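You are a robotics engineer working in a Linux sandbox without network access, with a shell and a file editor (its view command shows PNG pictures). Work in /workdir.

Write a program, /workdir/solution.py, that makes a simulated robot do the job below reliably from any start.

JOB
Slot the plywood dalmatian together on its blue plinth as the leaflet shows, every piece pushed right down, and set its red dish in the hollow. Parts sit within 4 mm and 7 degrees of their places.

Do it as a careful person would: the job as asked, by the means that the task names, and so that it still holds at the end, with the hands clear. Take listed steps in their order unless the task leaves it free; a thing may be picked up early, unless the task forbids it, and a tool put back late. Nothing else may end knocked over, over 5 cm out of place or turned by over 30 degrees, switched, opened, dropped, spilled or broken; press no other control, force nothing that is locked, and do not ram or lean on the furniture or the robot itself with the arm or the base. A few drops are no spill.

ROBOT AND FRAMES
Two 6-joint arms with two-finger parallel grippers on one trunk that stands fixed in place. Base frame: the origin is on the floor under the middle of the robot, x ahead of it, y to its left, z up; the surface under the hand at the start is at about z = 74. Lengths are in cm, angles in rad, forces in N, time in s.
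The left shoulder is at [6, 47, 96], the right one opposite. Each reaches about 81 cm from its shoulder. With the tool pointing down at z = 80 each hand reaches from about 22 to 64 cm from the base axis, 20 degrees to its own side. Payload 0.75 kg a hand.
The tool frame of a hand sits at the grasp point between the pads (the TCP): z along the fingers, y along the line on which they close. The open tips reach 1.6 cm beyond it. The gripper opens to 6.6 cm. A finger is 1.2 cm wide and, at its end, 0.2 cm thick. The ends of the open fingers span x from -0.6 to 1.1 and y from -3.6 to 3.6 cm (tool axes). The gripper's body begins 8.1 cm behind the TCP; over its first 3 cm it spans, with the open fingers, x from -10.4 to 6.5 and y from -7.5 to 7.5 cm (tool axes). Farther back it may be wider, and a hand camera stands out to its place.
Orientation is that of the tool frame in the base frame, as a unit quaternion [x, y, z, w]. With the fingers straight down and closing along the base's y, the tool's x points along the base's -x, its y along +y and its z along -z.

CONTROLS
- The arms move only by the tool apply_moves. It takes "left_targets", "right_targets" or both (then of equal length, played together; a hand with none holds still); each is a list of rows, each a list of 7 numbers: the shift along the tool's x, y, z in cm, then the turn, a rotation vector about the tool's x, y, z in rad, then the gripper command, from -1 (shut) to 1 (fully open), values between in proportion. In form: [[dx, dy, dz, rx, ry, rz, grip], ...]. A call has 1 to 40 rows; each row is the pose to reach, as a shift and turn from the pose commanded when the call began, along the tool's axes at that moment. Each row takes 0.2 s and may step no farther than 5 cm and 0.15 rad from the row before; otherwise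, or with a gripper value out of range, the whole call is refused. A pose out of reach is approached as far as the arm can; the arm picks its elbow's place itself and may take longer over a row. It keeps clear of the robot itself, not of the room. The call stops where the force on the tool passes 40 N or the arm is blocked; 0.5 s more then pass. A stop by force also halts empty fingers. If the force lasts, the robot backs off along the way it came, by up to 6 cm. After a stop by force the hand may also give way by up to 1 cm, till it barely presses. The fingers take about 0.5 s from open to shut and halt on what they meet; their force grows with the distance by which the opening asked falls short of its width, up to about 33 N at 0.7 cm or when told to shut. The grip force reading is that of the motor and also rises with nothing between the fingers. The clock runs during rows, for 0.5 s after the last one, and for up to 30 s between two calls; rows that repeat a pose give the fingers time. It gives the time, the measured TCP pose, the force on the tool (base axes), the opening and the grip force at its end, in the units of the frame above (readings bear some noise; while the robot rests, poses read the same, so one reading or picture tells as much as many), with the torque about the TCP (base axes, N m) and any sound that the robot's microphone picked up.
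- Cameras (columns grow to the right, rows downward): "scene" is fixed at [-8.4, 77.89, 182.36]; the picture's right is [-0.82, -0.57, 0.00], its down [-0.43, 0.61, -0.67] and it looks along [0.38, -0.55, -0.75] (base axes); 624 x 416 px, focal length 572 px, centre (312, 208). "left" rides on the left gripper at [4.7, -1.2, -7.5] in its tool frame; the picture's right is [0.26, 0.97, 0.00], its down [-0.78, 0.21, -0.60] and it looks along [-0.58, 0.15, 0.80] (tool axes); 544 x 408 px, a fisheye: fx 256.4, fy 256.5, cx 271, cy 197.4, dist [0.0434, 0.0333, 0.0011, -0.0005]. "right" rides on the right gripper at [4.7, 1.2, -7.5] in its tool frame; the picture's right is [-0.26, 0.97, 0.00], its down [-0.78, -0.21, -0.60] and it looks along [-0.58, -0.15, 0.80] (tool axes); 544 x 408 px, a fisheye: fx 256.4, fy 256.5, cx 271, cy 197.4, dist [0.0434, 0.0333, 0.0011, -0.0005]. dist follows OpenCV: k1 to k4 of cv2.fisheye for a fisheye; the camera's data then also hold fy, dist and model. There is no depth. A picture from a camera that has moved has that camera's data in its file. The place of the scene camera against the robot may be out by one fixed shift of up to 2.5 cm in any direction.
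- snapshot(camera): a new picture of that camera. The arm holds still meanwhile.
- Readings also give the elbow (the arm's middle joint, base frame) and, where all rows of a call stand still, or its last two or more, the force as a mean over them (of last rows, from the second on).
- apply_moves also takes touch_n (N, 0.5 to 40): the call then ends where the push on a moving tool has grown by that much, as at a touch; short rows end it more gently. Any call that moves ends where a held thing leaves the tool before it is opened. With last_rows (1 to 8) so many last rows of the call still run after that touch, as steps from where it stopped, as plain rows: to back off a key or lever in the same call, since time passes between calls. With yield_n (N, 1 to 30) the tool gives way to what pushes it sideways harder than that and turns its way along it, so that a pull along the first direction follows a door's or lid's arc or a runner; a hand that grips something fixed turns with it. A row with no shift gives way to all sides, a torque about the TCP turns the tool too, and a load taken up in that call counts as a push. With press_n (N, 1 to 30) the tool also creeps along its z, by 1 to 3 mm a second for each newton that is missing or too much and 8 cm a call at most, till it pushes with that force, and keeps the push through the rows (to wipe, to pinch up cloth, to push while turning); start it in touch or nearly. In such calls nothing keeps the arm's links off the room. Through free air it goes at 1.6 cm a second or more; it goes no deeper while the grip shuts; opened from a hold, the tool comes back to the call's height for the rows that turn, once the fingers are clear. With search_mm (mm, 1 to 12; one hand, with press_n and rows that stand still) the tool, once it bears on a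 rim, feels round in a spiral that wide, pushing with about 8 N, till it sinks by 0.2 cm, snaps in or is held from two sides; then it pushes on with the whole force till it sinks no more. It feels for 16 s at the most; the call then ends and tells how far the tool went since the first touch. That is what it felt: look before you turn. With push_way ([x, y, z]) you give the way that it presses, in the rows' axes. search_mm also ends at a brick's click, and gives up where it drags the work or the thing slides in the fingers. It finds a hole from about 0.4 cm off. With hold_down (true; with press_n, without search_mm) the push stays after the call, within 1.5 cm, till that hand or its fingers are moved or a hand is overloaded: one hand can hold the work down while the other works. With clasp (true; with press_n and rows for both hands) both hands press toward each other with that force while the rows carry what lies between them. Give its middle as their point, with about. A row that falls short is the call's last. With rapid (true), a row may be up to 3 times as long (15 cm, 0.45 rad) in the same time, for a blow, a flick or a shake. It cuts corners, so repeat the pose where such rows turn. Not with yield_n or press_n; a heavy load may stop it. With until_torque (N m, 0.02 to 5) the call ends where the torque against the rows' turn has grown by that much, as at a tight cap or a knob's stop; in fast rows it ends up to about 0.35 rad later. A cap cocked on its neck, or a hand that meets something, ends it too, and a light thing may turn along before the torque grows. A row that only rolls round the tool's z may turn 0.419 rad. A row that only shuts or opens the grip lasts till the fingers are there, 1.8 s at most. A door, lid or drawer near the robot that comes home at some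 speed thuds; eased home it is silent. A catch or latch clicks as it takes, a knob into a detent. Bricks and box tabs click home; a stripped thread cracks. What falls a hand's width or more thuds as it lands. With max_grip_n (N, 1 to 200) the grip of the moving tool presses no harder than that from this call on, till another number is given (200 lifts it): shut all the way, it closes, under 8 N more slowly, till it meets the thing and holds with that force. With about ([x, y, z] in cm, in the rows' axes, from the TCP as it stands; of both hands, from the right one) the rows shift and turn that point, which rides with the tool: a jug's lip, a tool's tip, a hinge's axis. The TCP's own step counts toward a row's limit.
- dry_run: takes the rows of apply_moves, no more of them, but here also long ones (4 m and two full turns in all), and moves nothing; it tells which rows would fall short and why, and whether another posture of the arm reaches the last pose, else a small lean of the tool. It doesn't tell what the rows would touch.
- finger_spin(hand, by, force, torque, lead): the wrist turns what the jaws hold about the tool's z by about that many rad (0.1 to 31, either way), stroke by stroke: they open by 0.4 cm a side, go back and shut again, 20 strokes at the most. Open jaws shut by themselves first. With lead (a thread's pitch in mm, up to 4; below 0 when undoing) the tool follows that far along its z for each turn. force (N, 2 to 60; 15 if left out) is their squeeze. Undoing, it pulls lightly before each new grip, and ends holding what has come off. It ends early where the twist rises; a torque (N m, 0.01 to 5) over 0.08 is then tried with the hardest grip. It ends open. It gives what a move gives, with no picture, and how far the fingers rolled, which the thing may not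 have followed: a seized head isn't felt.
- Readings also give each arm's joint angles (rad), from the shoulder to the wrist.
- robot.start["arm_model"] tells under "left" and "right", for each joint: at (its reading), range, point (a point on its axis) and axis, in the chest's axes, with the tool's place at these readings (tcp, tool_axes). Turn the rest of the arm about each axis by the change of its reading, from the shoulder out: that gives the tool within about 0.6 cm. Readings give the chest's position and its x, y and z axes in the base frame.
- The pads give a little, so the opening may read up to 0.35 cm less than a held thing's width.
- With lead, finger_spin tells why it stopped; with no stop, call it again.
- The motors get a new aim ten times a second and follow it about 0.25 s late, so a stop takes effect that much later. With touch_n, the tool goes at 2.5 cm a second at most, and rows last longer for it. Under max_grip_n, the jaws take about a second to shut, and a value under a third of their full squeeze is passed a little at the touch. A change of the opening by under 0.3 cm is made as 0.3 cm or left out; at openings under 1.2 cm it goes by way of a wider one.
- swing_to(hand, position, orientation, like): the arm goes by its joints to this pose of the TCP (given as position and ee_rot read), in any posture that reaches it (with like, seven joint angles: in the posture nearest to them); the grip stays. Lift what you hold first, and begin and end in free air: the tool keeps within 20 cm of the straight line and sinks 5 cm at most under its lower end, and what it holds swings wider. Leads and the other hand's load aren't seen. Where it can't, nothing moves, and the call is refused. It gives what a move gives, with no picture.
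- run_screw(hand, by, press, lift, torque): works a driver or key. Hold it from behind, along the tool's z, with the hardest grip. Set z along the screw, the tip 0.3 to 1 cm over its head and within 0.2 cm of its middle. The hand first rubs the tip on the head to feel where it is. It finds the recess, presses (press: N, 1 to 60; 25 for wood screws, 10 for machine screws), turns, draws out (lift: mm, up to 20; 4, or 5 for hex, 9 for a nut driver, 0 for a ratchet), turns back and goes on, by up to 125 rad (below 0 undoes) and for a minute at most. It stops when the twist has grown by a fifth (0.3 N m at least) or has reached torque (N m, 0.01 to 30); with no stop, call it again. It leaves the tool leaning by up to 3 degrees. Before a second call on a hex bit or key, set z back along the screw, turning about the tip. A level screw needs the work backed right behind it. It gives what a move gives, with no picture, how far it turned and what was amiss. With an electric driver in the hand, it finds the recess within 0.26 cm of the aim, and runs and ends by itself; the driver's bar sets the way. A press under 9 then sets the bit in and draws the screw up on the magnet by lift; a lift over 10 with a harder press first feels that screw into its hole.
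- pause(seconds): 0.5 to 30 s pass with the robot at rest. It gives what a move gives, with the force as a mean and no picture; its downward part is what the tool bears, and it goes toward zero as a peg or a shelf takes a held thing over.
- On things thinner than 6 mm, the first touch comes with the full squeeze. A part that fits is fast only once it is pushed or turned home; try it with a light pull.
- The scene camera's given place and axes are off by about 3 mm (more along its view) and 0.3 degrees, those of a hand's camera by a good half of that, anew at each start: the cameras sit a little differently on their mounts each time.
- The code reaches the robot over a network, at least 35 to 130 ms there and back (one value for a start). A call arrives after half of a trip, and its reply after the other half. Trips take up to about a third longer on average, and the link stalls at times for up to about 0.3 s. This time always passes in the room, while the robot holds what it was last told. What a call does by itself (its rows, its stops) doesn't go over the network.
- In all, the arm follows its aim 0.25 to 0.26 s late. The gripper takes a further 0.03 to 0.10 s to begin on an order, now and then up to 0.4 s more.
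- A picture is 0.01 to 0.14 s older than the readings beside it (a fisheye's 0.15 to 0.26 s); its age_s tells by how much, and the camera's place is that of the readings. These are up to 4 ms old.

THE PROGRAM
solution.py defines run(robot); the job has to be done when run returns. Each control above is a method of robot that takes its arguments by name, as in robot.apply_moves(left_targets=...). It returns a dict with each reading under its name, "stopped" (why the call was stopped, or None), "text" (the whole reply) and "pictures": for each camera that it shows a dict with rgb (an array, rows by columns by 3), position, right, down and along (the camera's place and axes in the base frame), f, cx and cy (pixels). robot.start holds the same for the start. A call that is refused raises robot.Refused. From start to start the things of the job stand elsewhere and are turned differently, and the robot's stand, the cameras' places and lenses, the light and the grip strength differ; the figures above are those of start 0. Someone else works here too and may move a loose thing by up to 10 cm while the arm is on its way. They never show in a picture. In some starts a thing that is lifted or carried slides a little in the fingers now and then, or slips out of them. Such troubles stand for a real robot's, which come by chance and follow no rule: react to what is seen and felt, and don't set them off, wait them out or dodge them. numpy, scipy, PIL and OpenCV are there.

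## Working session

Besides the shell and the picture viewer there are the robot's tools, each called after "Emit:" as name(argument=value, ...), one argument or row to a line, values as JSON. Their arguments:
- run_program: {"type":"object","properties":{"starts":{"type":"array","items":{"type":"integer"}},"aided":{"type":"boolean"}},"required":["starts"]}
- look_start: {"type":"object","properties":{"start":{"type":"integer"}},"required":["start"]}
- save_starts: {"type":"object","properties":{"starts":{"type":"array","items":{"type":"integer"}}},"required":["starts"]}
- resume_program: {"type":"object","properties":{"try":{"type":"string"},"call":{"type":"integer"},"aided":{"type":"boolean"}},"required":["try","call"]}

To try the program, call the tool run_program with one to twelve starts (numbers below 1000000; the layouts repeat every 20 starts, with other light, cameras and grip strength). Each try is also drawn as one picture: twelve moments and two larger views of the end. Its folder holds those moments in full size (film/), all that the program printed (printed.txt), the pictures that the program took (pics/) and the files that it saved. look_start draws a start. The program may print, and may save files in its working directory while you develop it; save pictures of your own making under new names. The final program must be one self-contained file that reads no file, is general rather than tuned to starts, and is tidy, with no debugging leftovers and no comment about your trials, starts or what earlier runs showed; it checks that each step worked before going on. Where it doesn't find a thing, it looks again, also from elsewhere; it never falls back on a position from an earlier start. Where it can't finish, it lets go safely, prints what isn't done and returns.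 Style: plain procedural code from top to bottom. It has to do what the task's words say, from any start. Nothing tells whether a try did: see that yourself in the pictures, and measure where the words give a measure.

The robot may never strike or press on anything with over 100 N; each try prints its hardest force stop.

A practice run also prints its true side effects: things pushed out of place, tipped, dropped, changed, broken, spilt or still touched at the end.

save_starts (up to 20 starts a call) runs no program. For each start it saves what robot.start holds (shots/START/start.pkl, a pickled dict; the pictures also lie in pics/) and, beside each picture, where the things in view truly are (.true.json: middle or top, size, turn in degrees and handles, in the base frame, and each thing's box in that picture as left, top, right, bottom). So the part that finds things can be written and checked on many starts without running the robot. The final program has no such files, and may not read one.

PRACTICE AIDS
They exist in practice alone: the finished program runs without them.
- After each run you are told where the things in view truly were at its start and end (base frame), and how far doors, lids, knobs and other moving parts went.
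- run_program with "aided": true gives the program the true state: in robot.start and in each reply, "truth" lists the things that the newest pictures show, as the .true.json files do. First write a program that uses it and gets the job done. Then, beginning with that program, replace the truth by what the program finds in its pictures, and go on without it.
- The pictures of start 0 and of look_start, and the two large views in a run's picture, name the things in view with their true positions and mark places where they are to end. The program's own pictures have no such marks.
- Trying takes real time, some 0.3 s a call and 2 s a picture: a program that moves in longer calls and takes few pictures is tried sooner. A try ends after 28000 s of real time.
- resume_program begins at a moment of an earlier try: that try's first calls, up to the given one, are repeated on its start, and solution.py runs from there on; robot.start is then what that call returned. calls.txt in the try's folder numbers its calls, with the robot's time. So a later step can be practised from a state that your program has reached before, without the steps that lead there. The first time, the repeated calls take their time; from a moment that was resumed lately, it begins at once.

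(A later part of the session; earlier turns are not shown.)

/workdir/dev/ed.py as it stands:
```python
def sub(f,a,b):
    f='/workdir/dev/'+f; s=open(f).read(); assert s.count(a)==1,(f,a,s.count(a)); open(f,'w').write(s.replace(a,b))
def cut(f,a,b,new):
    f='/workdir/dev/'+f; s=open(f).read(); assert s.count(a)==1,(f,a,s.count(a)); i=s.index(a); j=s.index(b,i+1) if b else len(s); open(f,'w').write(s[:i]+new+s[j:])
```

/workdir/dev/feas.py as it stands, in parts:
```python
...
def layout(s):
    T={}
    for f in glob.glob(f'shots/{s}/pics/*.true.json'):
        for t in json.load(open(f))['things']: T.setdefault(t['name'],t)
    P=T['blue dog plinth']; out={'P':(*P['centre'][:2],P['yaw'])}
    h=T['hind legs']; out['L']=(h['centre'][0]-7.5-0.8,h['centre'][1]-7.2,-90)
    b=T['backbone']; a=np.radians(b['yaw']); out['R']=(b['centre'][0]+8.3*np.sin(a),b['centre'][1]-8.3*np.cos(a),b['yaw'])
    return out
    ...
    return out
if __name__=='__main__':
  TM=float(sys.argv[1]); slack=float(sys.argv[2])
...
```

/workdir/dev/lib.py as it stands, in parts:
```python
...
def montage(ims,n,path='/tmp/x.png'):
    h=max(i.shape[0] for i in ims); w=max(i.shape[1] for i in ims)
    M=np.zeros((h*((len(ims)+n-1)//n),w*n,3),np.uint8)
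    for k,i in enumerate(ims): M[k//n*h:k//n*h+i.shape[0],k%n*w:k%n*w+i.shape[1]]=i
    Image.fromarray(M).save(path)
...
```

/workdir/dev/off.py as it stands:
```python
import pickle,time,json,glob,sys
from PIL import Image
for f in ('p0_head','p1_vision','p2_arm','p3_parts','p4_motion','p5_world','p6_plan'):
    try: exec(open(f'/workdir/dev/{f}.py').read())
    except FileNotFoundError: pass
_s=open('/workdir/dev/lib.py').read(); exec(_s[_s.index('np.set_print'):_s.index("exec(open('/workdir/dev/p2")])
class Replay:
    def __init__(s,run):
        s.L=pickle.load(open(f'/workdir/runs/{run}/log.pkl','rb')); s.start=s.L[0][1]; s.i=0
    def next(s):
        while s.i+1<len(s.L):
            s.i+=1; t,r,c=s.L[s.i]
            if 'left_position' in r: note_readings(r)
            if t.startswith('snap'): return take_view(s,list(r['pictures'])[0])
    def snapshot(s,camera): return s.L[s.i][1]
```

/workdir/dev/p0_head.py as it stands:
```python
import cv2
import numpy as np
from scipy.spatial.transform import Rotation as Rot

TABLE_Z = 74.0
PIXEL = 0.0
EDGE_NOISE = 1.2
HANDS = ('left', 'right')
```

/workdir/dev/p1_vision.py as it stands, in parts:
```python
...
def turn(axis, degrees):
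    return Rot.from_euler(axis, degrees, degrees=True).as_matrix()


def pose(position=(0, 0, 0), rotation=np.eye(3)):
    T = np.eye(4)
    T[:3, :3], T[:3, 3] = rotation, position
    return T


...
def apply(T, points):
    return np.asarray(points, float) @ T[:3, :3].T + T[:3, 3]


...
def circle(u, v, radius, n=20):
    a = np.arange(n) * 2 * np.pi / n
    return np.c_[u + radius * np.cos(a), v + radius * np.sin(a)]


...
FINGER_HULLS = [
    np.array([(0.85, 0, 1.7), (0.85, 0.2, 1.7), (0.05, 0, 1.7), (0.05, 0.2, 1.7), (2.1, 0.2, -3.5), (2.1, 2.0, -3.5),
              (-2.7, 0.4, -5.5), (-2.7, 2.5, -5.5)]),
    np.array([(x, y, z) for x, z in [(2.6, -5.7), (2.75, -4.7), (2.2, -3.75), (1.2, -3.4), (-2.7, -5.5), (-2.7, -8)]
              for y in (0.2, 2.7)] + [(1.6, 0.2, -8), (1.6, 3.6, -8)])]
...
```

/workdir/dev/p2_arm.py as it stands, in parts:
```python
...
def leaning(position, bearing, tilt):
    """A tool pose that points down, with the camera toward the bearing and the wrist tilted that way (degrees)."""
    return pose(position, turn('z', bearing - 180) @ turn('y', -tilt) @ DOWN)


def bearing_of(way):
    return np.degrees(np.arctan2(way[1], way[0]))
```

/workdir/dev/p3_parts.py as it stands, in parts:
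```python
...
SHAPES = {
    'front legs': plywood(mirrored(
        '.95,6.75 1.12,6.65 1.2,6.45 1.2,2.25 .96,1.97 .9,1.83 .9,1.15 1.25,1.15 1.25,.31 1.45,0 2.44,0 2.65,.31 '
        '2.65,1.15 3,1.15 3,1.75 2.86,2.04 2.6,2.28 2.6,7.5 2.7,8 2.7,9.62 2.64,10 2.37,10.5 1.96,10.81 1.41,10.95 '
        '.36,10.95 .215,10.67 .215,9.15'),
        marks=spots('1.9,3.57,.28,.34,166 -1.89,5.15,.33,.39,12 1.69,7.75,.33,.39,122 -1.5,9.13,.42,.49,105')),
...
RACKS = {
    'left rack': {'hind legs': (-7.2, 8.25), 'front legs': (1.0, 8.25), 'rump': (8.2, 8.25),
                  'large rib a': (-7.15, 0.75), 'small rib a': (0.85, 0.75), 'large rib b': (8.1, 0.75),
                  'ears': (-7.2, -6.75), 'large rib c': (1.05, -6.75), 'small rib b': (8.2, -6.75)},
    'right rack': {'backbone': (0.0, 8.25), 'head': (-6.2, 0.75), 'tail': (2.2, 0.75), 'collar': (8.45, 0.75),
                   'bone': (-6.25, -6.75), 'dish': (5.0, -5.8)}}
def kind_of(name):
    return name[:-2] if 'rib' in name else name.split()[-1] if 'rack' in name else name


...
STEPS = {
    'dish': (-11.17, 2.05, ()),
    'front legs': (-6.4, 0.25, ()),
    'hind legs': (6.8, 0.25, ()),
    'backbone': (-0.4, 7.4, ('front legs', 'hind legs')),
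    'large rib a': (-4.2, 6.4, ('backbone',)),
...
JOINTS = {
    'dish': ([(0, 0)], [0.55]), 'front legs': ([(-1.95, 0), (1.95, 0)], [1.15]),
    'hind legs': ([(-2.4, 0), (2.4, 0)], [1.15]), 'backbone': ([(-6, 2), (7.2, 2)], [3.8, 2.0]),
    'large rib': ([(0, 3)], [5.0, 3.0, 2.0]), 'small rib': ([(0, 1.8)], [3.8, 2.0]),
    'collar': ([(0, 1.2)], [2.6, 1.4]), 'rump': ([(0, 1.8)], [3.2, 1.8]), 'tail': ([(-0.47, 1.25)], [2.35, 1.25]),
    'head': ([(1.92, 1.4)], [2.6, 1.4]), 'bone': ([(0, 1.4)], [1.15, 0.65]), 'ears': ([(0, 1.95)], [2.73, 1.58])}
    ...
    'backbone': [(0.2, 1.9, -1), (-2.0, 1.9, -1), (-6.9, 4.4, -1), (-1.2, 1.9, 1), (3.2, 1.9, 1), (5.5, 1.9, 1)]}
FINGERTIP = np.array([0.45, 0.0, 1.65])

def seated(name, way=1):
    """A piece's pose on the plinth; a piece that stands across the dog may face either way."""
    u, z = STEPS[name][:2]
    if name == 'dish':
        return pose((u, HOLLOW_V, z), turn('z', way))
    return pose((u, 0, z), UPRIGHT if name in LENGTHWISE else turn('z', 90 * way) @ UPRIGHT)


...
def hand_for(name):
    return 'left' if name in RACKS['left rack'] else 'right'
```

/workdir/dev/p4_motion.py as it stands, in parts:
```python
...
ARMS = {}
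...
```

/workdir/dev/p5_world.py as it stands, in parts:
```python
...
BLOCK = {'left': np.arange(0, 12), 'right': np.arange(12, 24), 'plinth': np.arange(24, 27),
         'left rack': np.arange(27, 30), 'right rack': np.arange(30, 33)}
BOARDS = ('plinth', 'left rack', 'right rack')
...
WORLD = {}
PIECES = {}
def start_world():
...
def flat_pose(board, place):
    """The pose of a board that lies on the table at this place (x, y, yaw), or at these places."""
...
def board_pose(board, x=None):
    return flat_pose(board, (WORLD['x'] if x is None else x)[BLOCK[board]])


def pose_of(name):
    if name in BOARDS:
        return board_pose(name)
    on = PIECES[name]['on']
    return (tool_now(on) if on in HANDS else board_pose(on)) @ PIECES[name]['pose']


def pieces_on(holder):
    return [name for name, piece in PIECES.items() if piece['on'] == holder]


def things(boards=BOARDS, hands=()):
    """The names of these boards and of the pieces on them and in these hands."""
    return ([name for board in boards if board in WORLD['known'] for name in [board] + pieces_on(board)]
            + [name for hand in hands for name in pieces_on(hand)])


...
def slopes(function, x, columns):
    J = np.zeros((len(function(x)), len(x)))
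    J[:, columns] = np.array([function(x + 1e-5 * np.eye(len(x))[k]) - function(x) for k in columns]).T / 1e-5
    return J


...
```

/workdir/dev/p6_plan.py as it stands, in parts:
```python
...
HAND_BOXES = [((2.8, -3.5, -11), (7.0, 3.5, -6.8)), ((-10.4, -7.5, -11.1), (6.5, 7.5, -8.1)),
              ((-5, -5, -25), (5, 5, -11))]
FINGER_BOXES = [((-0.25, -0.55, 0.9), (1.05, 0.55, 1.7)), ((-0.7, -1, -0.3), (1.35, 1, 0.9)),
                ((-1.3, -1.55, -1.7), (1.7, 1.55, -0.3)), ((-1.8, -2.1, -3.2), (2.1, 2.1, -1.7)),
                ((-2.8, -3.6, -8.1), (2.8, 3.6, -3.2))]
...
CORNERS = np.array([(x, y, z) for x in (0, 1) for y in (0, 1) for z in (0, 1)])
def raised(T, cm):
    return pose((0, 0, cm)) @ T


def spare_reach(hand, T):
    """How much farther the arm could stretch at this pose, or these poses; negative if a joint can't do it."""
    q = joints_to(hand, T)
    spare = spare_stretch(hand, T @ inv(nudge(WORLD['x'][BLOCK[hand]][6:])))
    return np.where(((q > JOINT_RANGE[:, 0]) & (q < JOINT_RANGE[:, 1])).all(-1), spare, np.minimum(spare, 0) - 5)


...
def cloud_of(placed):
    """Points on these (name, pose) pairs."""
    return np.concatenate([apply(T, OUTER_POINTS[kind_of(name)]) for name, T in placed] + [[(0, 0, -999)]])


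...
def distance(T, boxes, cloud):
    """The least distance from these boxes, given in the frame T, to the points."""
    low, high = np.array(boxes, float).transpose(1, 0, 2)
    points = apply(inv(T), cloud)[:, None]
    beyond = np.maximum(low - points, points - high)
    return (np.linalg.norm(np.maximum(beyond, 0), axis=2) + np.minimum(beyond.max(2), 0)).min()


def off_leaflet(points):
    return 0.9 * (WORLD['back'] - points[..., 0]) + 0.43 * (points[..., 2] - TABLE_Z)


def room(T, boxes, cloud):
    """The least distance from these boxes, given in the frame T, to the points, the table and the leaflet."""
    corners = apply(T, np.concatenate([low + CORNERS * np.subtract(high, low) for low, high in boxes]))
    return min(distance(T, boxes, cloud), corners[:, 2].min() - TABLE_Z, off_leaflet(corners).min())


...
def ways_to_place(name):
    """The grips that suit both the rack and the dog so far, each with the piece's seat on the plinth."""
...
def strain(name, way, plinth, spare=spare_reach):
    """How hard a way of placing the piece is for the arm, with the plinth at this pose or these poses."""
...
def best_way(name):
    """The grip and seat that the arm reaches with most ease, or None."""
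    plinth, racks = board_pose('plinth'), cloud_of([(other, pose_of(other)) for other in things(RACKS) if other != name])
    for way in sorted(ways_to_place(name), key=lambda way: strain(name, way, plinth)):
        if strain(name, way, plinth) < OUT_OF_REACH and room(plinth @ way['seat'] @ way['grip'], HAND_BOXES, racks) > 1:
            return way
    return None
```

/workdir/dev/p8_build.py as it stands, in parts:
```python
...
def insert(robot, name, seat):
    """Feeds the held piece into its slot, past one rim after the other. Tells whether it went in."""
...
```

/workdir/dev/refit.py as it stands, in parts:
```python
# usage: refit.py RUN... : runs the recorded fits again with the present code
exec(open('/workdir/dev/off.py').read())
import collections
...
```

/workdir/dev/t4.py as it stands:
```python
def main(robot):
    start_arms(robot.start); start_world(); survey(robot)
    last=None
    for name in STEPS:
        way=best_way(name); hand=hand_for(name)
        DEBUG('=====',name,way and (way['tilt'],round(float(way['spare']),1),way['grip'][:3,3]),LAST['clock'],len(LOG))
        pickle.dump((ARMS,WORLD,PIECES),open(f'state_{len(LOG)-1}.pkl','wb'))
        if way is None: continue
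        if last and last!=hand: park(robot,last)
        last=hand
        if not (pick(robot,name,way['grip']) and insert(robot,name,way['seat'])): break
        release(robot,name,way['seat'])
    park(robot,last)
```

```bash
cd /workdir/dev; cat > p7_push.py <<'E'


# ---------------------------------------------------------------- sliding the plinth within reach of both arms

PLACE_LOW, PLACE_STEP, PLACE_COUNT = np.array([14, -20, 0]), np.array([1, 1, np.pi / 36]), (54, 52, 72)
SPACE_LOW, SPACE_COUNT = np.array([-15, -55, TABLE_Z]), (120, 125, 30)
HEADINGS = 24
OVERHANG = 3.5
FRICTION_RADIUS = 16.0
PUSH_HEIGHT = 1.3
STAND_OFF = 1.4
STRIDE = 1.5
PUSH_TIP = np.array([0.45, 0.0, 1.65])

# Where the shut fingertips may push (u, v, outward bearing), and how the hand may stand there for bearing 0.
CONTACTS = ([(u, 6.5 * s, 90 * s) for u in (-13.3, -9, -4.5, 0, 4.5, 9, 13.3) for s in (1, -1)]
            + [(15 * s, v, 90 - 90 * s) for v in (-4.8, 0, 4.8) for s in (1, -1)])
STANCES = [leaning((0, 0, 0), bearing_of((out, side)), np.degrees(np.arctan(np.hypot(out, side))))
           @ pose(rotation=turn('z', roll)) @ pose(-PUSH_TIP)
           for out, side in [(0.45, 0), (0.45, 0.5), (0.45, -0.5), (0.25, 0), (0.25, 0.3), (0.25, -0.3), (0.75, 0),
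                             (0.25, 0.8), (0.25, -0.8), (0.8, 0.6), (0.8, -0.6)] for roll in (0,)]
STANCES += [STANCES[k] @ pose(PUSH_TIP) @ pose(rotation=turn('z', roll)) @ pose(-PUSH_TIP)
            for k in (0, 3) for roll in (60, -60, 110, -110)]
PUSHERS = [(hand, stance) for stance in STANCES for hand in HANDS]


def contact_pose(contact, off=0.0):
    """The frame of a contact on the plinth's side, x outward."""
    u, v, bearing = contact
    return pose((u, v, PUSH_HEIGHT - 1.4), turn('z', bearing)) @ pose((off, 0, 0))


def slide_of(contact, slant, length):
    """How the plinth moves (u, v, yaw) when it is pushed that far at this contact, aslant by so many degrees."""
    force = turn('z', contact[2] + slant)[:2, 0] * -1
    angle = length * (contact[0] * force[1] - contact[1] * force[0]) / FRICTION_RADIUS ** 2
    return np.r_[turn('z', np.degrees(angle / 2))[:2, :2] @ force * length * np.sinc(angle / 2 / np.pi), angle]


def shifted(places, slide):
    c, s = np.cos(places[..., 2]), np.sin(places[..., 2])
    return places + np.stack([c * slide[0] - s * slide[1], s * slide[0] + c * slide[1], 0 * c + slide[2]], -1)


def leeway(places):
    """How far the plinth at these places is from the racks, the leaflet and too much overhang."""
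    x, y, yaw = places.T
    (a, b), (p, q) = SHAPES['plinth']['high'][:2], SHAPES['rack']['high'][:2]
    span = a * np.abs(np.cos(yaw)) + b * np.abs(np.sin(yaw))
    least = np.minimum(WORLD['back'] - x - span, x - WORLD['front'] - np.maximum(span - OVERHANG, 4))
    for rack in RACKS:
        rx, ry, turned = WORLD['x'][BLOCK[rack]]
        c, s = np.abs(np.cos(yaw - turned)), np.abs(np.sin(yaw - turned))
        apart = [np.abs((x - rx) * np.cos(angle) + (y - ry) * np.sin(angle)) - width for angle, width in [
            (yaw, a + p * c + q * s), (yaw + np.pi / 2, b + p * s + q * c),
            (turned, p + a * c + b * s), (turned + np.pi / 2, q + a * s + b * c)]]
        least = np.minimum(least, np.max(apart, 0))
    return least


def pusher_map(hands):
    """For each outward heading and place of the fingertips, a bit for each pusher that can stand there."""
    space = np.stack(np.indices(SPACE_COUNT), -1) + SPACE_LOW
    free = np.ones(SPACE_COUNT, bool)
    cells = np.round(cloud_of([(name, pose_of(name)) for name in things(RACKS)])[:-1] - SPACE_LOW).astype(int)
    free[tuple(np.clip(cells, 0, np.subtract(SPACE_COUNT, 1)).T)] = False
    clear = np.minimum(ndimage.distance_transform_edt(free), off_leaflet(space))
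    nx, ny = SPACE_COUNT[0] - 40, SPACE_COUNT[1] - 40
    tips = space[20:-20, 20:-20, 0] + (0, 0, PUSH_HEIGHT)
    hull = np.concatenate([np.mgrid[[slice(a, b, 1j * (int((b - a) / 3) + 2)) for a, b in zip(*box)]].reshape(3, -1).T
                           for box in HAND_BOXES[:2] + FINGER_BOXES])
    bits = np.zeros((HEADINGS, nx, ny), np.int64)
    for heading in range(HEADINGS):
        for k, stance in enumerate(STANCES):
            T = pose(rotation=turn('z', heading * 360 / HEADINGS)) @ stance
            cells = np.unique(np.round(apply(T, hull) + (20, 20, PUSH_HEIGHT)).astype(int), axis=0)
            roomy = np.min([clear[i:i + nx, j:j + ny, max(z, 0)] for i, j, z in cells], 0) > 1.2
            tools = np.tile(T, (roomy.sum(), 1, 1))
            tools[:, :3, 3] += tips[roomy]
            for hand in hands:
                bits[heading][roomy] |= (spare_reach(hand, tools) > 1.2) * (1 << 2 * k + HANDS.index(hand))
    return bits


def pushers_at(bits, places, contact, off):
    x, y, yaw = shifted(places, np.r_[contact_pose(contact, off)[:2, 3], np.radians(contact[2])]).T
    i, j = (np.clip(np.round(value - low - 20).astype(int), 0, n - 1)
            for value, low, n in zip((x, y), SPACE_LOW, bits.shape[1:]))
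    return bits[np.round(yaw / (2 * np.pi) * HEADINGS).astype(int) % HEADINGS, i, j]


def strokes_from(places, bits):
    """Every push from these places: the stroke, which places allow it, where it leads, its cost and its pushers."""
    dog = cloud_of([(name, PIECES[name]['pose']) for name in pieces_on('plinth')])
    at_first = leeway(places)
    for contact in CONTACTS:
        allowed = sum(3 << 2 * k for k, stance in enumerate(STANCES)
                      if distance(contact_pose(contact) @ stance, HAND_BOXES + FINGER_BOXES, dog) > 0.8)
        ready = allowed & pushers_at(bits, places, contact, STAND_OFF)
        for slant in (0, -20, 20):
            k = np.nonzero(ready)[0]
            pushers, before, cost = ready[k], at_first[k], np.full(len(k), 7 + abs(slant) / 20)
            for length in STRIDE * np.arange(1, 9):
                after = shifted(places[k], slide_of(contact, slant, length))
                pushers, spare = pushers & pushers_at(bits, after, contact, 0.4), leeway(after)
                cost = cost + 0.6 + 1.5 * np.maximum(0.8 + 0.1 * length - spare, 0) ** 2
                good = (pushers > 0) & (spare > np.minimum(before - 0.1, 0))
                k, pushers, before, cost = k[good], pushers[good], spare[good], cost[good]
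                yield (contact, slant, length), k, after[good], cost, pushers


def cell_of(places):
    cells = np.round((places - PLACE_LOW) / PLACE_STEP).astype(int)
    return np.ravel_multi_index(cells.T, PLACE_COUNT, mode=('clip', 'clip', 'wrap'))


def hardship(places, ways):
    """How hard the pieces with these ways are to fit with the plinth at these places."""
    plinths = flat_pose('plinth', places)
    return sum(3 * np.min([strain(name, way, plinths, spare_stretch) for way in options], 0)
               for name, options in ways.items() if options)


def cost_map(bits, ways):
    """For each place of the plinth, the least cost of the pushes still to come and of building where they end."""
    places = np.indices(PLACE_COUNT).reshape(3, -1).T * PLACE_STEP + PLACE_LOW
    cells = np.nonzero(leeway(places) > -1)[0]
    edges = [(cell_of(after), cells[k], cost) for _, k, after, cost, _ in strokes_from(places[cells], bits)]
    after, before, cost = (np.concatenate(column) for column in zip(*edges))
    value = np.full(len(places), np.inf)
    value[cells] = hardship(places[cells], ways) + 3 * np.maximum(1 - leeway(places[cells]), 0) ** 2
    for _ in range(40):
        previous = value.copy()
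        np.minimum.at(value, before, cost + value[after])
        if (value == previous).all():
            break
    return value


def stroke_path(place, stroke, stance):
    """The tool's poses for a push: above its start, at its start, along it, drawn back, and above its end."""
    contact, slant, length = stroke
    plinths = [flat_pose('plinth', shifted(place, slide_of(contact, slant, s))) for s in np.arange(0, length + 0.1, 0.75)]
    first, last = (plinths[k] @ contact_pose(contact, STAND_OFF) @ stance for k in (0, -1))
    return [raised(first, 3), first] + [T @ contact_pose(contact) @ stance for T in plinths] + [last, raised(last, 3)]


def next_push(bits, value, ways, last_hand):
    """The hand and path of the best push from where the plinth lies, or None if it is best left there."""
    place = WORLD['x'][BLOCK['plinth']]
    racks = cloud_of([(name, pose_of(name)) for name in things(RACKS)])
    options = [(cost[0] + value[cell_of(after)[0]] + 4 * (hand != last_hand) + 0.1 * number, stroke, hand, stance)
               for stroke, k, after, cost, pushers in strokes_from(place[None], bits) if len(k)
               for number, (hand, stance) in enumerate(PUSHERS) if pushers[0] >> number & 1]
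    limit = hardship(place[None], ways)[0]
    for cost, stroke, hand, stance in sorted(options, key=lambda option: option[0]):
        if cost > limit:
            break
        path = stroke_path(place, stroke, stance)
        if (spare_reach(hand, np.array(path)).min() > 0.5
                and all(room(T, HAND_BOXES + FINGER_BOXES, racks) > 0.4 for T in path)):
            return hand, path, stroke, cost
    return None
E
sed -i 's/^from scipy.spatial/from scipy import ndimage\nfrom scipy.spatial/' p0_head.py
sed -i "s/'p5_world','p6_plan')/'p5_world','p6_plan','p7_push')/" off.py
cat > simpush.py <<'E'
exec(open('/workdir/dev/off.py').read())
import os; os.chdir('/workdir'); sys.path.insert(0,'/workdir/dev')
from feas import layout
def setup(s):
    for h in HANDS: ARMS[h]={'residue':np.eye(4),'opening':0}
    start_world(); lay=layout(s)
    for b,k in zip(BOARDS,'PLR'): WORLD['x'][BLOCK[b]]=np.array(lay[k])*(1,1,np.pi/180)
    WORLD['known']=set(BOARDS); WORLD['front']=lay['L'][0]-20; WORLD['back']=lay['L'][0]+19.5
if __name__=='__main__':
  rng=np.random.default_rng(0); ims=[]
  for s in map(int,sys.argv[1:]):
    setup(s); t=time.time()
    ways={n:ways_to_place(n) for n in STEPS if n!='dish'}; bits=pusher_map(HANDS); t1=time.time(); value=cost_map(bits,ways); t2=time.time()
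    hand=None; P=WORLD['x'][24:27].copy(); o=[]
    im=np.full((300,400,3),255,np.uint8); px=lambda p:np.round(np.c_[200-(p[:,1]-5)*4,300-(p[:,0]-10)*4]).astype(np.int32)
    def box(T,k,c,w=1): cv2.polylines(im,[px(apply(T,np.c_[SHAPES[k]['outline'],np.zeros(4)]))],True,c,w); cv2.circle(im,tuple(px(apply(T,[(-11,-3,0)]))[0]),2,c,-1)
    for r in RACKS: box(board_pose(r),'rack',(150,100,0),2)
    for x in (WORLD['front'],WORLD['back']): cv2.polylines(im,[px(np.array([(x,-50),(x,60)]))],False,(0,150,0))
    box(board_pose('plinth'),'plinth',(255,0,0),2); l0=leeway(P[None])[0]; worst=9
    for n in range(30):
        r=next_push(bits,value,ways,hand)
        if r is None: break
        hand,path,stroke,cost=r; P=WORLD['x'][24:27]
        sl=slide_of(*stroke)*(1+rng.normal(size=3)*[.05,.05,.2]); WORLD['x'][24:27]=shifted(P,sl); worst=min(worst,leeway(WORLD['x'][None,24:27])[0])
        o.append(f'{hand[0]}{stroke[2]:g}'); box(board_pose('plinth'),'plinth',(180,180,180)); cv2.polylines(im,[px(np.array([apply(T,PUSH_TIP) for T in path]))],False,(255,0,255) if hand=='left' else (0,0,0),2)
    box(board_pose('plinth'),'plinth',(0,0,255),2); cv2.putText(im,str(s),(5,20),0,.7,(0,0,0),2); ims.append(im)
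    B=board_pose('plinth'); st={n:(lambda w:w and round(float(min(w['reach'],spare_reach(hand_for(n),B@raised(w['seat']@w['grip'],JOINTS[kind_of(n)][1][0]+1.2)))),1))(best_way(n)) for n in STEPS}
    print(s,f'{t1-t:.0f}+{t2-t1:.0f}+{time.time()-t2:.0f}s','lee',round(l0,1),round(worst,1),len(o),' '.join(o),WORLD['x'][24:27]*[1,1,57.3],'H',hardship(WORLD['x'][None,24:27],ways).round(),sorted(st.items(),key=lambda i:i[1] or -1)[:3],flush=True)
  montage(ims,5)
E
python3 simpush.py 0 5 12
```

```text
0 3+2+1s lee 3.0 0.6 2 r7.5 l10.5 [  36.19   -1.52 -186.13] H [31.] [('ears', 3.6), ('head', 4.3), ('front legs', 4.7)]
5 2+2+1s lee 3.8 0.5 2 l4.5 l6 [37.52 -2.95 35.8 ] H [16.] [('tail', 4.0), ('ears', 5.3), ('backbone', 6.1)]
12 3+1+4s lee 3.2 0.2 28 r4.5 r6 r7.5 r1.5 l6 r3 l4.5 l1.5 r1.5 r3 r3 r1.5 r1.5 r1.5 r3 r1.5 l3 l3 l1.5 l1.5 r4.5 l1.5 l1.5 l1.5 l1.5 l3 l3 l1.5 [ 65.21   8.6  -89.01] H [14914.] [('dish', None), ('hind legs', None), ('backbone', None)]
```

```bash
cd /workdir/dev; cat > /tmp/a.py <<'E'
import sys; sys.path.insert(0,'/workdir/dev')
from simpush import *
setup(12)
ways={n:ways_to_place(n) for n in STEPS if n!='dish'}
for n,w in ways.items(): print(n,len(w),max([round(float(x['reach']),1) for x in w],default=None))
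bits=pusher_map(HANDS); value=cost_map(bits,ways)
P=WORLD['x'][None,24:27]; print(P,hardship(P,ways),value[cell_of(P)])
places = np.indices(PLACE_COUNT).reshape(3, -1).T * PLACE_STEP + PLACE_LOW
places=places[leeway(places)>0]; H=hardship(places,ways); k=H.argsort()[:8]; print(np.c_[places[k]*[1,1,57.3],H[k]])
for n in ways: print(n,hardship(places[k[:3]],{n:ways[n]}))
E
python3 /tmp/a.py
```

```text
front legs 24 4.1
hind legs 32 3.5
backbone 14 2.5
large rib a 32 11.7
large rib b 32 12.1
large rib c 32 19.6
small rib a 32 12.2
small rib b 32 19.6
collar 26 10.3
rump 18 4.6
tail 14 9.6
head 9 8.2
bone 26 15.3
ears 32 19.4
[[52.7   3.1  -2.58]] [5340.8] [1329.43]
[[  42.     -3.     70.01 1335.22]
 [  41.     -2.     75.01 1335.49]
 [  38.      1.     85.01 1348.4 ]
 [  44.     -4.     55.   1376.24]
 [  43.     -3.     65.   1376.57]
 [  42.     -2.     70.01 1377.42]
 [  46.     -5.     10.   1377.86]
 [  41.     -1.     75.01 1379.32]]
front legs [7.1  6.87 4.39]
hind legs [4.39 4.39 4.39]
backbone [1257.63 1257.61 1279.08]
large rib a [5.86 5.64 3.08]
large rib b [4.18 3.72 1.5 ]
large rib c [2.69 1.99 0.87]
small rib a [1.42 1.04 0.56]
small rib b [0.94 0.72 0.48]
collar [0.48 0.48 0.48]
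rump [3.88 3.88 3.88]
tail [14.68 14.68 19.27]
head [ 8.37  8.73 10.67]
bone [0.72 0.72 0.72]
ears [22.88 25.02 19.03]
```

View /tmp/x.png

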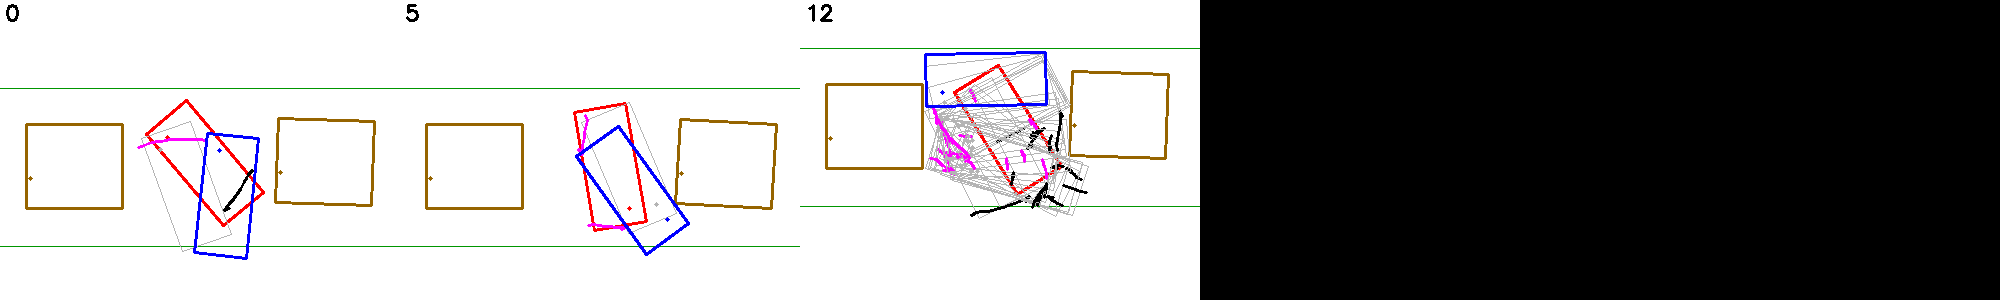

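```bash
cd /workdir/dev; cat > /tmp/e.py <<'E'
import sys; sys.path.insert(0,'/workdir/dev')
from ed import *
cut('p7_push.py',"def strokes_from(places, bits):","def stroke_path",'''def strokes_from(places, bits, loaded):
    """Every push from these places: the stroke, which places allow it, where it leads, its cost and its pushers."""
    dog = cloud_of([(name, seated(name)) for name in STEPS if loaded])
    at_first = leeway(places)
    for contact in CONTACTS:
        allowed = sum(3 << 2 * k for k, stance in enumerate(STANCES)
                      if distance(contact_pose(contact) @ stance, HAND_BOXES + FINGER_BOXES, dog) > 0.8)
        ready = allowed & pushers_at(bits, places, contact, STAND_OFF)
        for slant in (0, -20, 20):
            k = np.nonzero(ready)[0]
            pushers, before, cost = ready[k], at_first[k], np.full(len(k), 7 + 7 * loaded + abs(slant) / 20)
            for length in STRIDE * np.arange(1, 9):
                after = shifted(places[k], slide_of(contact, slant, length))
                pushers, spare = pushers & pushers_at(bits, after, contact, 0.4), leeway(after)
                cost = cost + 0.6 + 1.5 * np.maximum(0.8 + 0.1 * length - spare, 0) ** 2
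                good = (pushers > 0) & (spare > np.minimum(before - 0.1, 0))
                k, pushers, before, cost = k[good], pushers[good], spare[good], cost[good]
                if length not in (5 * STRIDE, 7 * STRIDE):
                    yield (contact, slant, length), k, after[good], cost, pushers


def blend(places, numbers):
    """The matrix that interpolates values at the numbered cells to these places."""
    at = (places - PLACE_LOW) / PLACE_STEP
    low = np.floor(at).astype(int)
    cells = np.array([numbers[np.ravel_multi_index((low + corner).T, PLACE_COUNT, mode=('clip', 'clip', 'wrap'))]
                      for corner in CORNERS]).T
    weights = np.array([np.abs(1 - corner - (at - low)).prod(1) for corner in CORNERS], np.float32).T * (cells >= 0)
    weights /= weights.sum(1, keepdims=True) + 1e-9
    return sparse.csr_matrix((weights.ravel(), np.maximum(cells, 0).ravel(), 8 * np.arange(len(places) + 1)),
                             (len(places), numbers.max() + 1))


def hardship(name, ways, places):
    plinths = flat_pose('plinth', places)
    return 3 * np.min([strain(name, way, plinths, spare_stretch) for way in ways] + [np.full(len(places), 3e3)], 0)


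def plan_pushes(names, hands):
    """For each of these steps and each place of the plinth, the least cost of all pushes and steps from there on."""
    places = np.indices(PLACE_COUNT).reshape(3, -1).T * PLACE_STEP + PLACE_LOW
    free = leeway(places) > -1.5
    places, numbers = places[free], np.where(free, np.cumsum(free) - 1, -1).astype(np.int32)
    plan = {'bits': pusher_map(hands), 'numbers': numbers, 'ways': {}, 'before': {}, 'after': {}}
    value, made_for = 3 * np.maximum(1 - leeway(places), 0) ** 2, None
    for name in reversed(names):
        loaded = name != 'dish'
        if loaded != made_for:
            edges = [(k, blend(after, numbers), cost)
                     for _, k, after, cost, _ in strokes_from(places, plan['bits'], loaded) if len(k)]
            made_for = loaded
        plan['ways'][name], plan['after'][name] = ways_to_place(name)[::1 if loaded else 17], value
        value = value + hardship(name, plan['ways'][name], places)
        for _ in range(12):
            previous = value.copy()
            for k, leads, cost in edges:
                value[k] = np.minimum(value[k], cost + leads @ value)
            if (previous - value).max() < 2:
                break
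        plan['before'][name] = value
    return plan


''')
cut('p7_push.py',"def next_push(",None,'''def next_push(plan, name, last_hand):
    """The hand and path of the best push before this step, or None if the plinth is best left where it lies."""
    places = WORLD['x'][None, BLOCK['plinth']]
    stay = hardship(name, plan['ways'][name], places) + blend(places, plan['numbers']) @ plan['after'][name]
    options = []
    for stroke, k, after, cost, pushers in strokes_from(places, plan['bits'], name != 'dish'):
        if len(k):
            cost = cost + blend(after, plan['numbers']) @ plan['before'][name]
            options += [(cost[0] + 2 * (hand != last_hand) + 0.05 * number, stroke, hand, stance)
                        for number, (hand, stance) in enumerate(PUSHERS) if pushers[0] >> number & 1 and cost < stay]
    racks = cloud_of([(other, pose_of(other)) for other in things(RACKS)])
    for cost, stroke, hand, stance in sorted(options, key=lambda option: option[0]):
        path = stroke_path(places[0], stroke, stance)
        if (spare_reach(hand, np.array(path)).min() > 0.5
                and all(room(T, HAND_BOXES + FINGER_BOXES, racks) > 0.4 for T in path)):
            return hand, path, stroke, cost
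    return None
''')
sub('p0_head.py',"import ndimage","import ndimage, sparse")
cut('simpush.py',"    ways={n:ways_to_place(n)","    hand=None","    plan=plan_pushes(list(STEPS),HANDS); t1=time.time(); v0=blend(WORLD['x'][None,24:27],plan['numbers'])@plan['before']['dish']\n")
cut('simpush.py',"    for n in range(30):","  montage",'''    st={}
    for name in STEPS:
      for n in range(30):
        r=next_push(plan,name,hand)
        if r is None: break
        hand,path,stroke,cost=r; P=WORLD['x'][24:27]
        sl=slide_of(*stroke)*(1+rng.normal(size=3)*[.05,.05,.2]); WORLD['x'][24:27]=shifted(P,sl); worst=min(worst,leeway(WORLD['x'][None,24:27])[0])
        o.append((f'[{name}]' if n==0 and name!='dish' else '')+f'{hand[0]}{stroke[2]:g}'); box(board_pose('plinth'),'plinth',(180,180,180)); cv2.polylines(im,[px(np.array([apply(T,PUSH_TIP) for T in path]))],False,(255,0,255) if hand=='left' else (0,0,0),2)
      B=board_pose('plinth'); w=best_way(name)
      st[name]=w and round(float(min(w['reach'],spare_reach(hand_for(name),B@raised(w['seat']@w['grip'],JOINTS[kind_of(name)][1][0]+1.2)))),1)
      if n: box(B,'plinth',(0,0,255),2)
    cv2.putText(im,str(s),(5,20),0,.7,(0,0,0),2); ims.append(im)
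    print(s,f'{t1-t:.0f}+{time.time()-t1:.0f}s',v0.round(),'lee',round(l0,1),round(worst,1),len(o),' '.join(o),WORLD['x'][24:27]*[1,1,57.3],sorted(st.items(),key=lambda i:i[1] or -1)[:3],flush=True)
''')
E
python3 /tmp/e.py; /usr/bin/time -v python3 simpush.py 12 2>&1 | grep -v "^\s" ; python3 simpush.py 0 1 2 3 4 5 6 7 8 9 10 11 12 13 14 15 16 17 18 19
```

```text
bash: line 327: /usr/bin/time: No such file or directory
0 10+5s [63.] lee 3.0 0.7 3 r4.5 l4.5 l9 [  35.87   -3.44 -178.09] [('head', 4.0), ('bone', 4.9), ('ears', 4.9)]
1 8+5s [65.] lee 1.9 0.6 4 l6 l9 l3 l12 [33.02  1.83 -7.97] [('tail', 2.6), ('backbone', 4.0), ('head', 4.2)]
2 9+5s [1317.] lee 3.0 -0.8 9 r1.5 l1.5 r1.5 l1.5 r1.5 l1.5 r1.5 r1.5 [bone]r6 [ 60.47  -1.01 -82.71] [('dish', None), ('collar', None), ('head', None)]
3 8+5s [38.] lee 1.2 0.4 2 l6 r6 [36.74 -0.95 20.42] [('tail', 2.9), ('rump', 7.5), ('hind legs', 9.3)]
4 9+5s [393.] lee 2.2 0.6 9 l1.5 l3 r3 l3 l3 l4.5 r9 l9 l4.5 [  35.9    -0.92 -179.73] [('bone', 4.0), ('head', 4.2), ('collar', 4.5)]
5 9+4s [41.] lee 3.8 1.5 3 l4.5 r1.5 l4.5 [37.77 -2.61 28.81] [('tail', 3.6), ('backbone', 6.1), ('ears', 6.7)]
6 9+5s [56.] lee 4.4 1.5 2 r6 l9 [  36.65   -1.11 -178.99] [('head', 4.1), ('ears', 4.2), ('bone', 4.5)]
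7 11+5s [45.] lee 2.3 0.8 3 l9 l3 r4.5 [37.19 -2.45 18.92] [('tail', 3.8), ('head', 4.4), ('backbone', 5.4)]
8 9+4s [42.] lee 3.2 1.4 2 l9 l6 [28.34  4.2  66.39] [('tail', 2.4), ('head', 5.2), ('backbone', 5.6)]
9 9+5s [53.] lee 1.6 0.9 3 l6 l6 l12 [32.1  -0.91 11.  ] [('tail', 5.2), ('head', 5.6), ('backbone', 6.2)]
10 8+4s [59.] lee 3.4 0.3 2 l4.5 l12 [36.78  0.76 -5.78] [('tail', 1.6), ('backbone', 4.0), ('rump', 4.3)]
11 8+4s [95.] lee 2.2 -0.1 3 r9 l12 l6 [  36.84    2.76 -179.73] [('head', 1.8), ('bone', 2.4), ('dish', 3.1)]
12 8+8s [182.] lee 3.2 -0.6 33 r4.5 r6 l9 l4.5 r3 l9 r6 l4.5 r1.5 r1.5 l1.5 l1.5 r1.5 r1.5 l1.5 l1.5 r1.5 r1.5 l1.5 l1.5 r1.5 r1.5 l1.5 l1.5 r1.5 r1.5 l1.5 r1.5 l1.5 r1.5 [collar]l4.5 [rump]r4.5 [tail]l9 [ 38.77  -8.19 -85.43] [('backbone', 2.0), ('collar', 2.3), ('rump', 2.7)]
13 9+5s [59.] lee 2.8 0.9 4 r9 l4.5 r3 l12 [  32.66   -1.85 -174.66] [('bone', 4.2), ('head', 4.3), ('ears', 4.4)]
14 9+5s [43.] lee 4.2 0.0 1 l9 [35.86 -2.01 -9.27] [('tail', 4.3), ('rump', 4.4), ('hind legs', 4.8)]
15 8+5s [79.] lee 2.8 -0.3 4 l12 l9 l6 l9 [31.68  2.52  6.38] [('tail', 2.5), ('backbone', 3.6), ('head', 4.0)]
16 10+5s [103.] lee 3.6 0.6 3 r9 l12 r3 [ 40.71  -3.02 179.09] [('ears', 0.8), ('bone', 2.9), ('front legs', 4.0)]
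17 10+5s [117.] lee 2.4 -0.1 6 r9 l1.5 l9 l4.5 r1.5 l1.5 [  40.12   -1.62 -177.91] [('bone', 1.6), ('ears', 3.0), ('collar', 3.9)]
18 9+5s [58.] lee 2.1 0.6 4 l6 l3 l9 l12 [33.24  1.12  3.65] [('tail', 3.0), ('backbone', 6.7), ('head', 7.5)]
19 9+5s [111.] lee 2.2 0.1 3 r6 l12 l4.5 [40.29 -1.34  1.58] [('tail', 1.3), ('backbone', 1.6), ('small rib b', 4.2)]
```

```bash
cd /workdir/dev; cat > /tmp/e.py <<'E'
import sys; sys.path.insert(0,'/workdir/dev')
from ed import *
cut('p7_push.py',"STAND_OFF = 1.4","def contact_pose",'''STAND_OFF = 1.0
STRIDE = 1.5

# Where the shut fingertips may push on the plinth's sides: u, v and the outward bearing.
CONTACTS = ([(u, 6.5 * s, 90 * s) for u in (-13.3, -9, -4.5, 0, 4.5, 9, 13.3) for s in (1, -1)]
            + [(15 * s, v, 90 - 90 * s) for v in (-4.8, 0, 4.8) for s in (1, -1)])


def stance_for(out, along, roll=0):
    """The shut tool against a side that faces +x, its wrist leaning outward and along the side by these slopes."""
    T = leaning((0, 0, 0), bearing_of((out, along)), np.degrees(np.arctan(np.hypot(out, along))))
    T = T @ pose(rotation=turn('z', roll)) @ pose(-FINGERTIP)
    hull = apply(T, np.r_[FINGER_HULLS[0], FINGER_HULLS[0] * (1, -1, 1)])
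    points = np.linspace(hull[:, None], hull[None], 50).reshape(-1, 3)
    return pose((-points[points[:, 2] < 2.8 - PUSH_HEIGHT, 0].min(), 0, 0)) @ T


GOOD_STANCES = ([stance_for(out, s * along) for out, along in [(0.45, 0), (0.45, 0.5), (0.25, 0), (0.25, 0.3), (0.75, 0),
                                                                (0.25, 0.8), (0.8, 0.6)] for s in (1, -1)[:1 + (along > 0)]]
                + [stance_for(out, 0, roll) for out in (0.45, 0.25) for roll in (60, -60, 110, -110)])
STANCES = GOOD_STANCES + [stance_for(*slopes) for slopes in [(-0.01, 0), (0, 0.5), (0, -0.5), (-0.2, 0), (-0.2, 0.4),
                                                             (-0.2, -0.4), (-0.4, 0), (-0.4, 0.4), (-0.4, -0.4)]]
PUSHERS = [(hand, stance) for stance in STANCES for hand in HANDS]


''')
sub('p7_push.py',"pushers_at(bits, after, contact, 0.4)","pushers_at(bits, after, contact, 0)")
sub('p7_push.py',"""                cost = cost + 0.6 + 1.5""","""                cost = cost + 0.6 + (pushers % 4 ** len(GOOD_STANCES) == 0) + 2.5""")
sub('p7_push.py',"return 3 * np.min(","return 7 * np.min(")
sub('p7_push.py',"0.05 * number","0.1 * number")
sub('p7_push.py',"return [raised(first, 3), first]","return [raised(first, 3.5), first]")
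sub('simpush.py',"PUSH_TIP","FINGERTIP")
E
python3 /tmp/e.py; python3 simpush.py 0 1 2 3 4 5 6 7 8 9 10 11 12 13 14 15 16 17 18 19
```

```text
0 10+6s [103.] lee 3.0 0.3 3 r6 l9 l3 [  35.45   -2.48 -178.74] [('ears', 4.2), ('head', 4.6), ('bone', 4.9)]
1 9+6s [92.] lee 1.9 1.1 4 l9 l9 l3 l12 [31.27  1.07 -1.87] [('backbone', 4.0), ('tail', 4.0), ('head', 4.2)]
2 10+6s [146.] lee 3.0 0.6 6 l9 l3 r12 l12 r6 [tail]l4.5 [40.85 -4.65  2.62] [('tail', 3.4), ('backbone', 3.6), ('hind legs', 4.4)]
3 9+6s [55.] lee 1.2 1.0 3 l4.5 r4.5 l6 [32.34 -3.3  36.9 ] [('tail', 5.3), ('ears', 6.3), ('backbone', 9.7)]
4 11+6s [126.] lee 2.2 1.2 4 l12 l9 l12 l4.5 [37.43 -1.94 15.  ] [('tail', 3.3), ('backbone', 3.6), ('head', 4.5)]
5 10+5s [63.] lee 3.8 0.9 2 l4.5 l6 [37.1  -2.37 31.03] [('tail', 3.8), ('backbone', 6.1), ('ears', 6.8)]
6 10+6s [97.] lee 4.4 0.2 3 r6 l9 l3 [  35.21   -3.7  -179.73] [('head', 4.5), ('ears', 4.7), ('bone', 4.9)]
7 12+6s [73.] lee 2.3 1.2 2 l9 l3 [37.48 -2.7  19.92] [('tail', 3.9), ('head', 4.4), ('backbone', 5.4)]
8 10+6s [67.] lee 3.2 0.7 2 l9 l6 [28.15  3.85 63.65] [('tail', 2.7), ('head', 5.2), ('backbone', 5.6)]
9 11+5s [75.] lee 1.6 0.2 3 l6 l12 l1.5 [ 31.19  -0.17 -11.05] [('tail', 4.4), ('rump', 5.1), ('head', 5.6)]
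10 9+5s [96.] lee 3.4 0.5 2 l6 l4.5 [36.46  0.71  1.29] [('tail', 1.8), ('backbone', 4.0), ('head', 4.5)]
11 9+5s [158.] lee 2.2 0.1 4 r3 l9 l6 l3 [  35.23    2.86 -178.57] [('head', 2.5), ('bone', 3.1), ('dish', 3.9)]
12 9+10s [194.] lee 3.2 -0.4 35 r1.5 l9 l3 l6 l1.5 l1.5 r1.5 l1.5 r1.5 l1.5 r1.5 l1.5 r1.5 l1.5 r1.5 l1.5 r1.5 l1.5 r1.5 l1.5 r1.5 l1.5 r1.5 l1.5 r1.5 l1.5 r1.5 l1.5 r1.5 l1.5 [hind legs]r1.5 [collar]l1.5 l4.5 [rump]r6 [tail]l9 [ 38.12  -7.47 -91.07] [('backbone', 2.0), ('bone', 2.7), ('collar', 3.2)]
13 10+6s [78.] lee 2.8 0.5 5 l12 l12 l3 l12 l6 [31.5  -2.66 11.02] [('tail', 5.6), ('backbone', 7.1), ('rump', 7.8)]
14 10+6s [76.] lee 4.2 0.6 4 r1.5 l12 r4.5 l6 [36.95 -3.54 22.25] [('tail', 4.8), ('backbone', 5.0), ('rump', 6.0)]
15 10+6s [115.] lee 2.8 0.7 4 l12 l9 l9 l6 [31.25  3.86  5.94] [('tail', 1.6), ('backbone', 3.6), ('head', 4.0)]
16 11+7s [147.] lee 3.6 0.6 7 r9 l3 l9 l6 l1.5 r6 r4.5 [35.33  1.47 82.2 ] [('tail', 1.6), ('ears', 3.0), ('backbone', 4.6)]
17 12+31s [172.] lee 2.4 -0.3 94 r3 l4.5 l9 l4.5 l9 l3 l3 l1.5 l1.5 l1.5 r1.5 r1.5 l1.5 r1.5 l1.5 r1.5 l1.5 r1.5 l1.5 r1.5 l1.5 r1.5 l1.5 r1.5 l1.5 r1.5 l1.5 r1.5 l1.5 r1.5 [hind legs]l1.5 r1.5 l1.5 r1.5 l1.5 r1.5 l1.5 r1.5 l1.5 r1.5 l1.5 r1.5 l1.5 r1.5 l1.5 r1.5 l1.5 r1.5 l1.5 r1.5 l1.5 r1.5 l1.5 r1.5 l1.5 r1.5 l1.5 r1.5 l1.5 r1.5 [large rib c]l1.5 [small rib b]r1.5 l1.5 r1.5 l1.5 r1.5 l1.5 r1.5 l1.5 r1.5 l1.5 r1.5 l1.5 r1.5 l1.5 r1.5 l1.5 r1.5 l1.5 r1.5 l1.5 r1.5 l1.5 r1.5 l1.5 r1.5 l1.5 r1.5 l1.5 r1.5 l1.5 [rump]r4.5 [tail]l3 [bone]l1.5 [ 32.66  -6.96 -94.17] [('hind legs', 1.1), ('small rib b', 1.3), ('rump', 1.3)]
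18 11+6s [78.] lee 2.1 1.1 3 l6 l9 l12 [32.29  1.28 -4.56] [('tail', 3.4), ('backbone', 6.2), ('head', 6.2)]
19 11+23s [199.] lee 2.2 -1.0 66 l6 l1.5 l1.5 l1.5 l1.5 l1.5 l1.5 l1.5 l1.5 l1.5 l1.5 l3 l1.5 l1.5 l1.5 l1.5 l1.5 l1.5 l1.5 l1.5 l1.5 l1.5 l1.5 l1.5 l1.5 l1.5 l1.5 l1.5 l1.5 l1.5 [collar]l1.5 l1.5 l1.5 l1.5 l1.5 l1.5 l1.5 l1.5 l1.5 l1.5 l1.5 l1.5 l1.5 l1.5 l1.5 l1.5 l1.5 l1.5 l1.5 l1.5 l1.5 l1.5 l1.5 l1.5 l1.5 l1.5 l1.5 l1.5 l1.5 l1.5 [head]l1.5 r3 r9 r1.5 l3 l12 [42.7   0.62 -1.88] [('collar', None), ('dish', 1.7), ('head', 2.8)]
```

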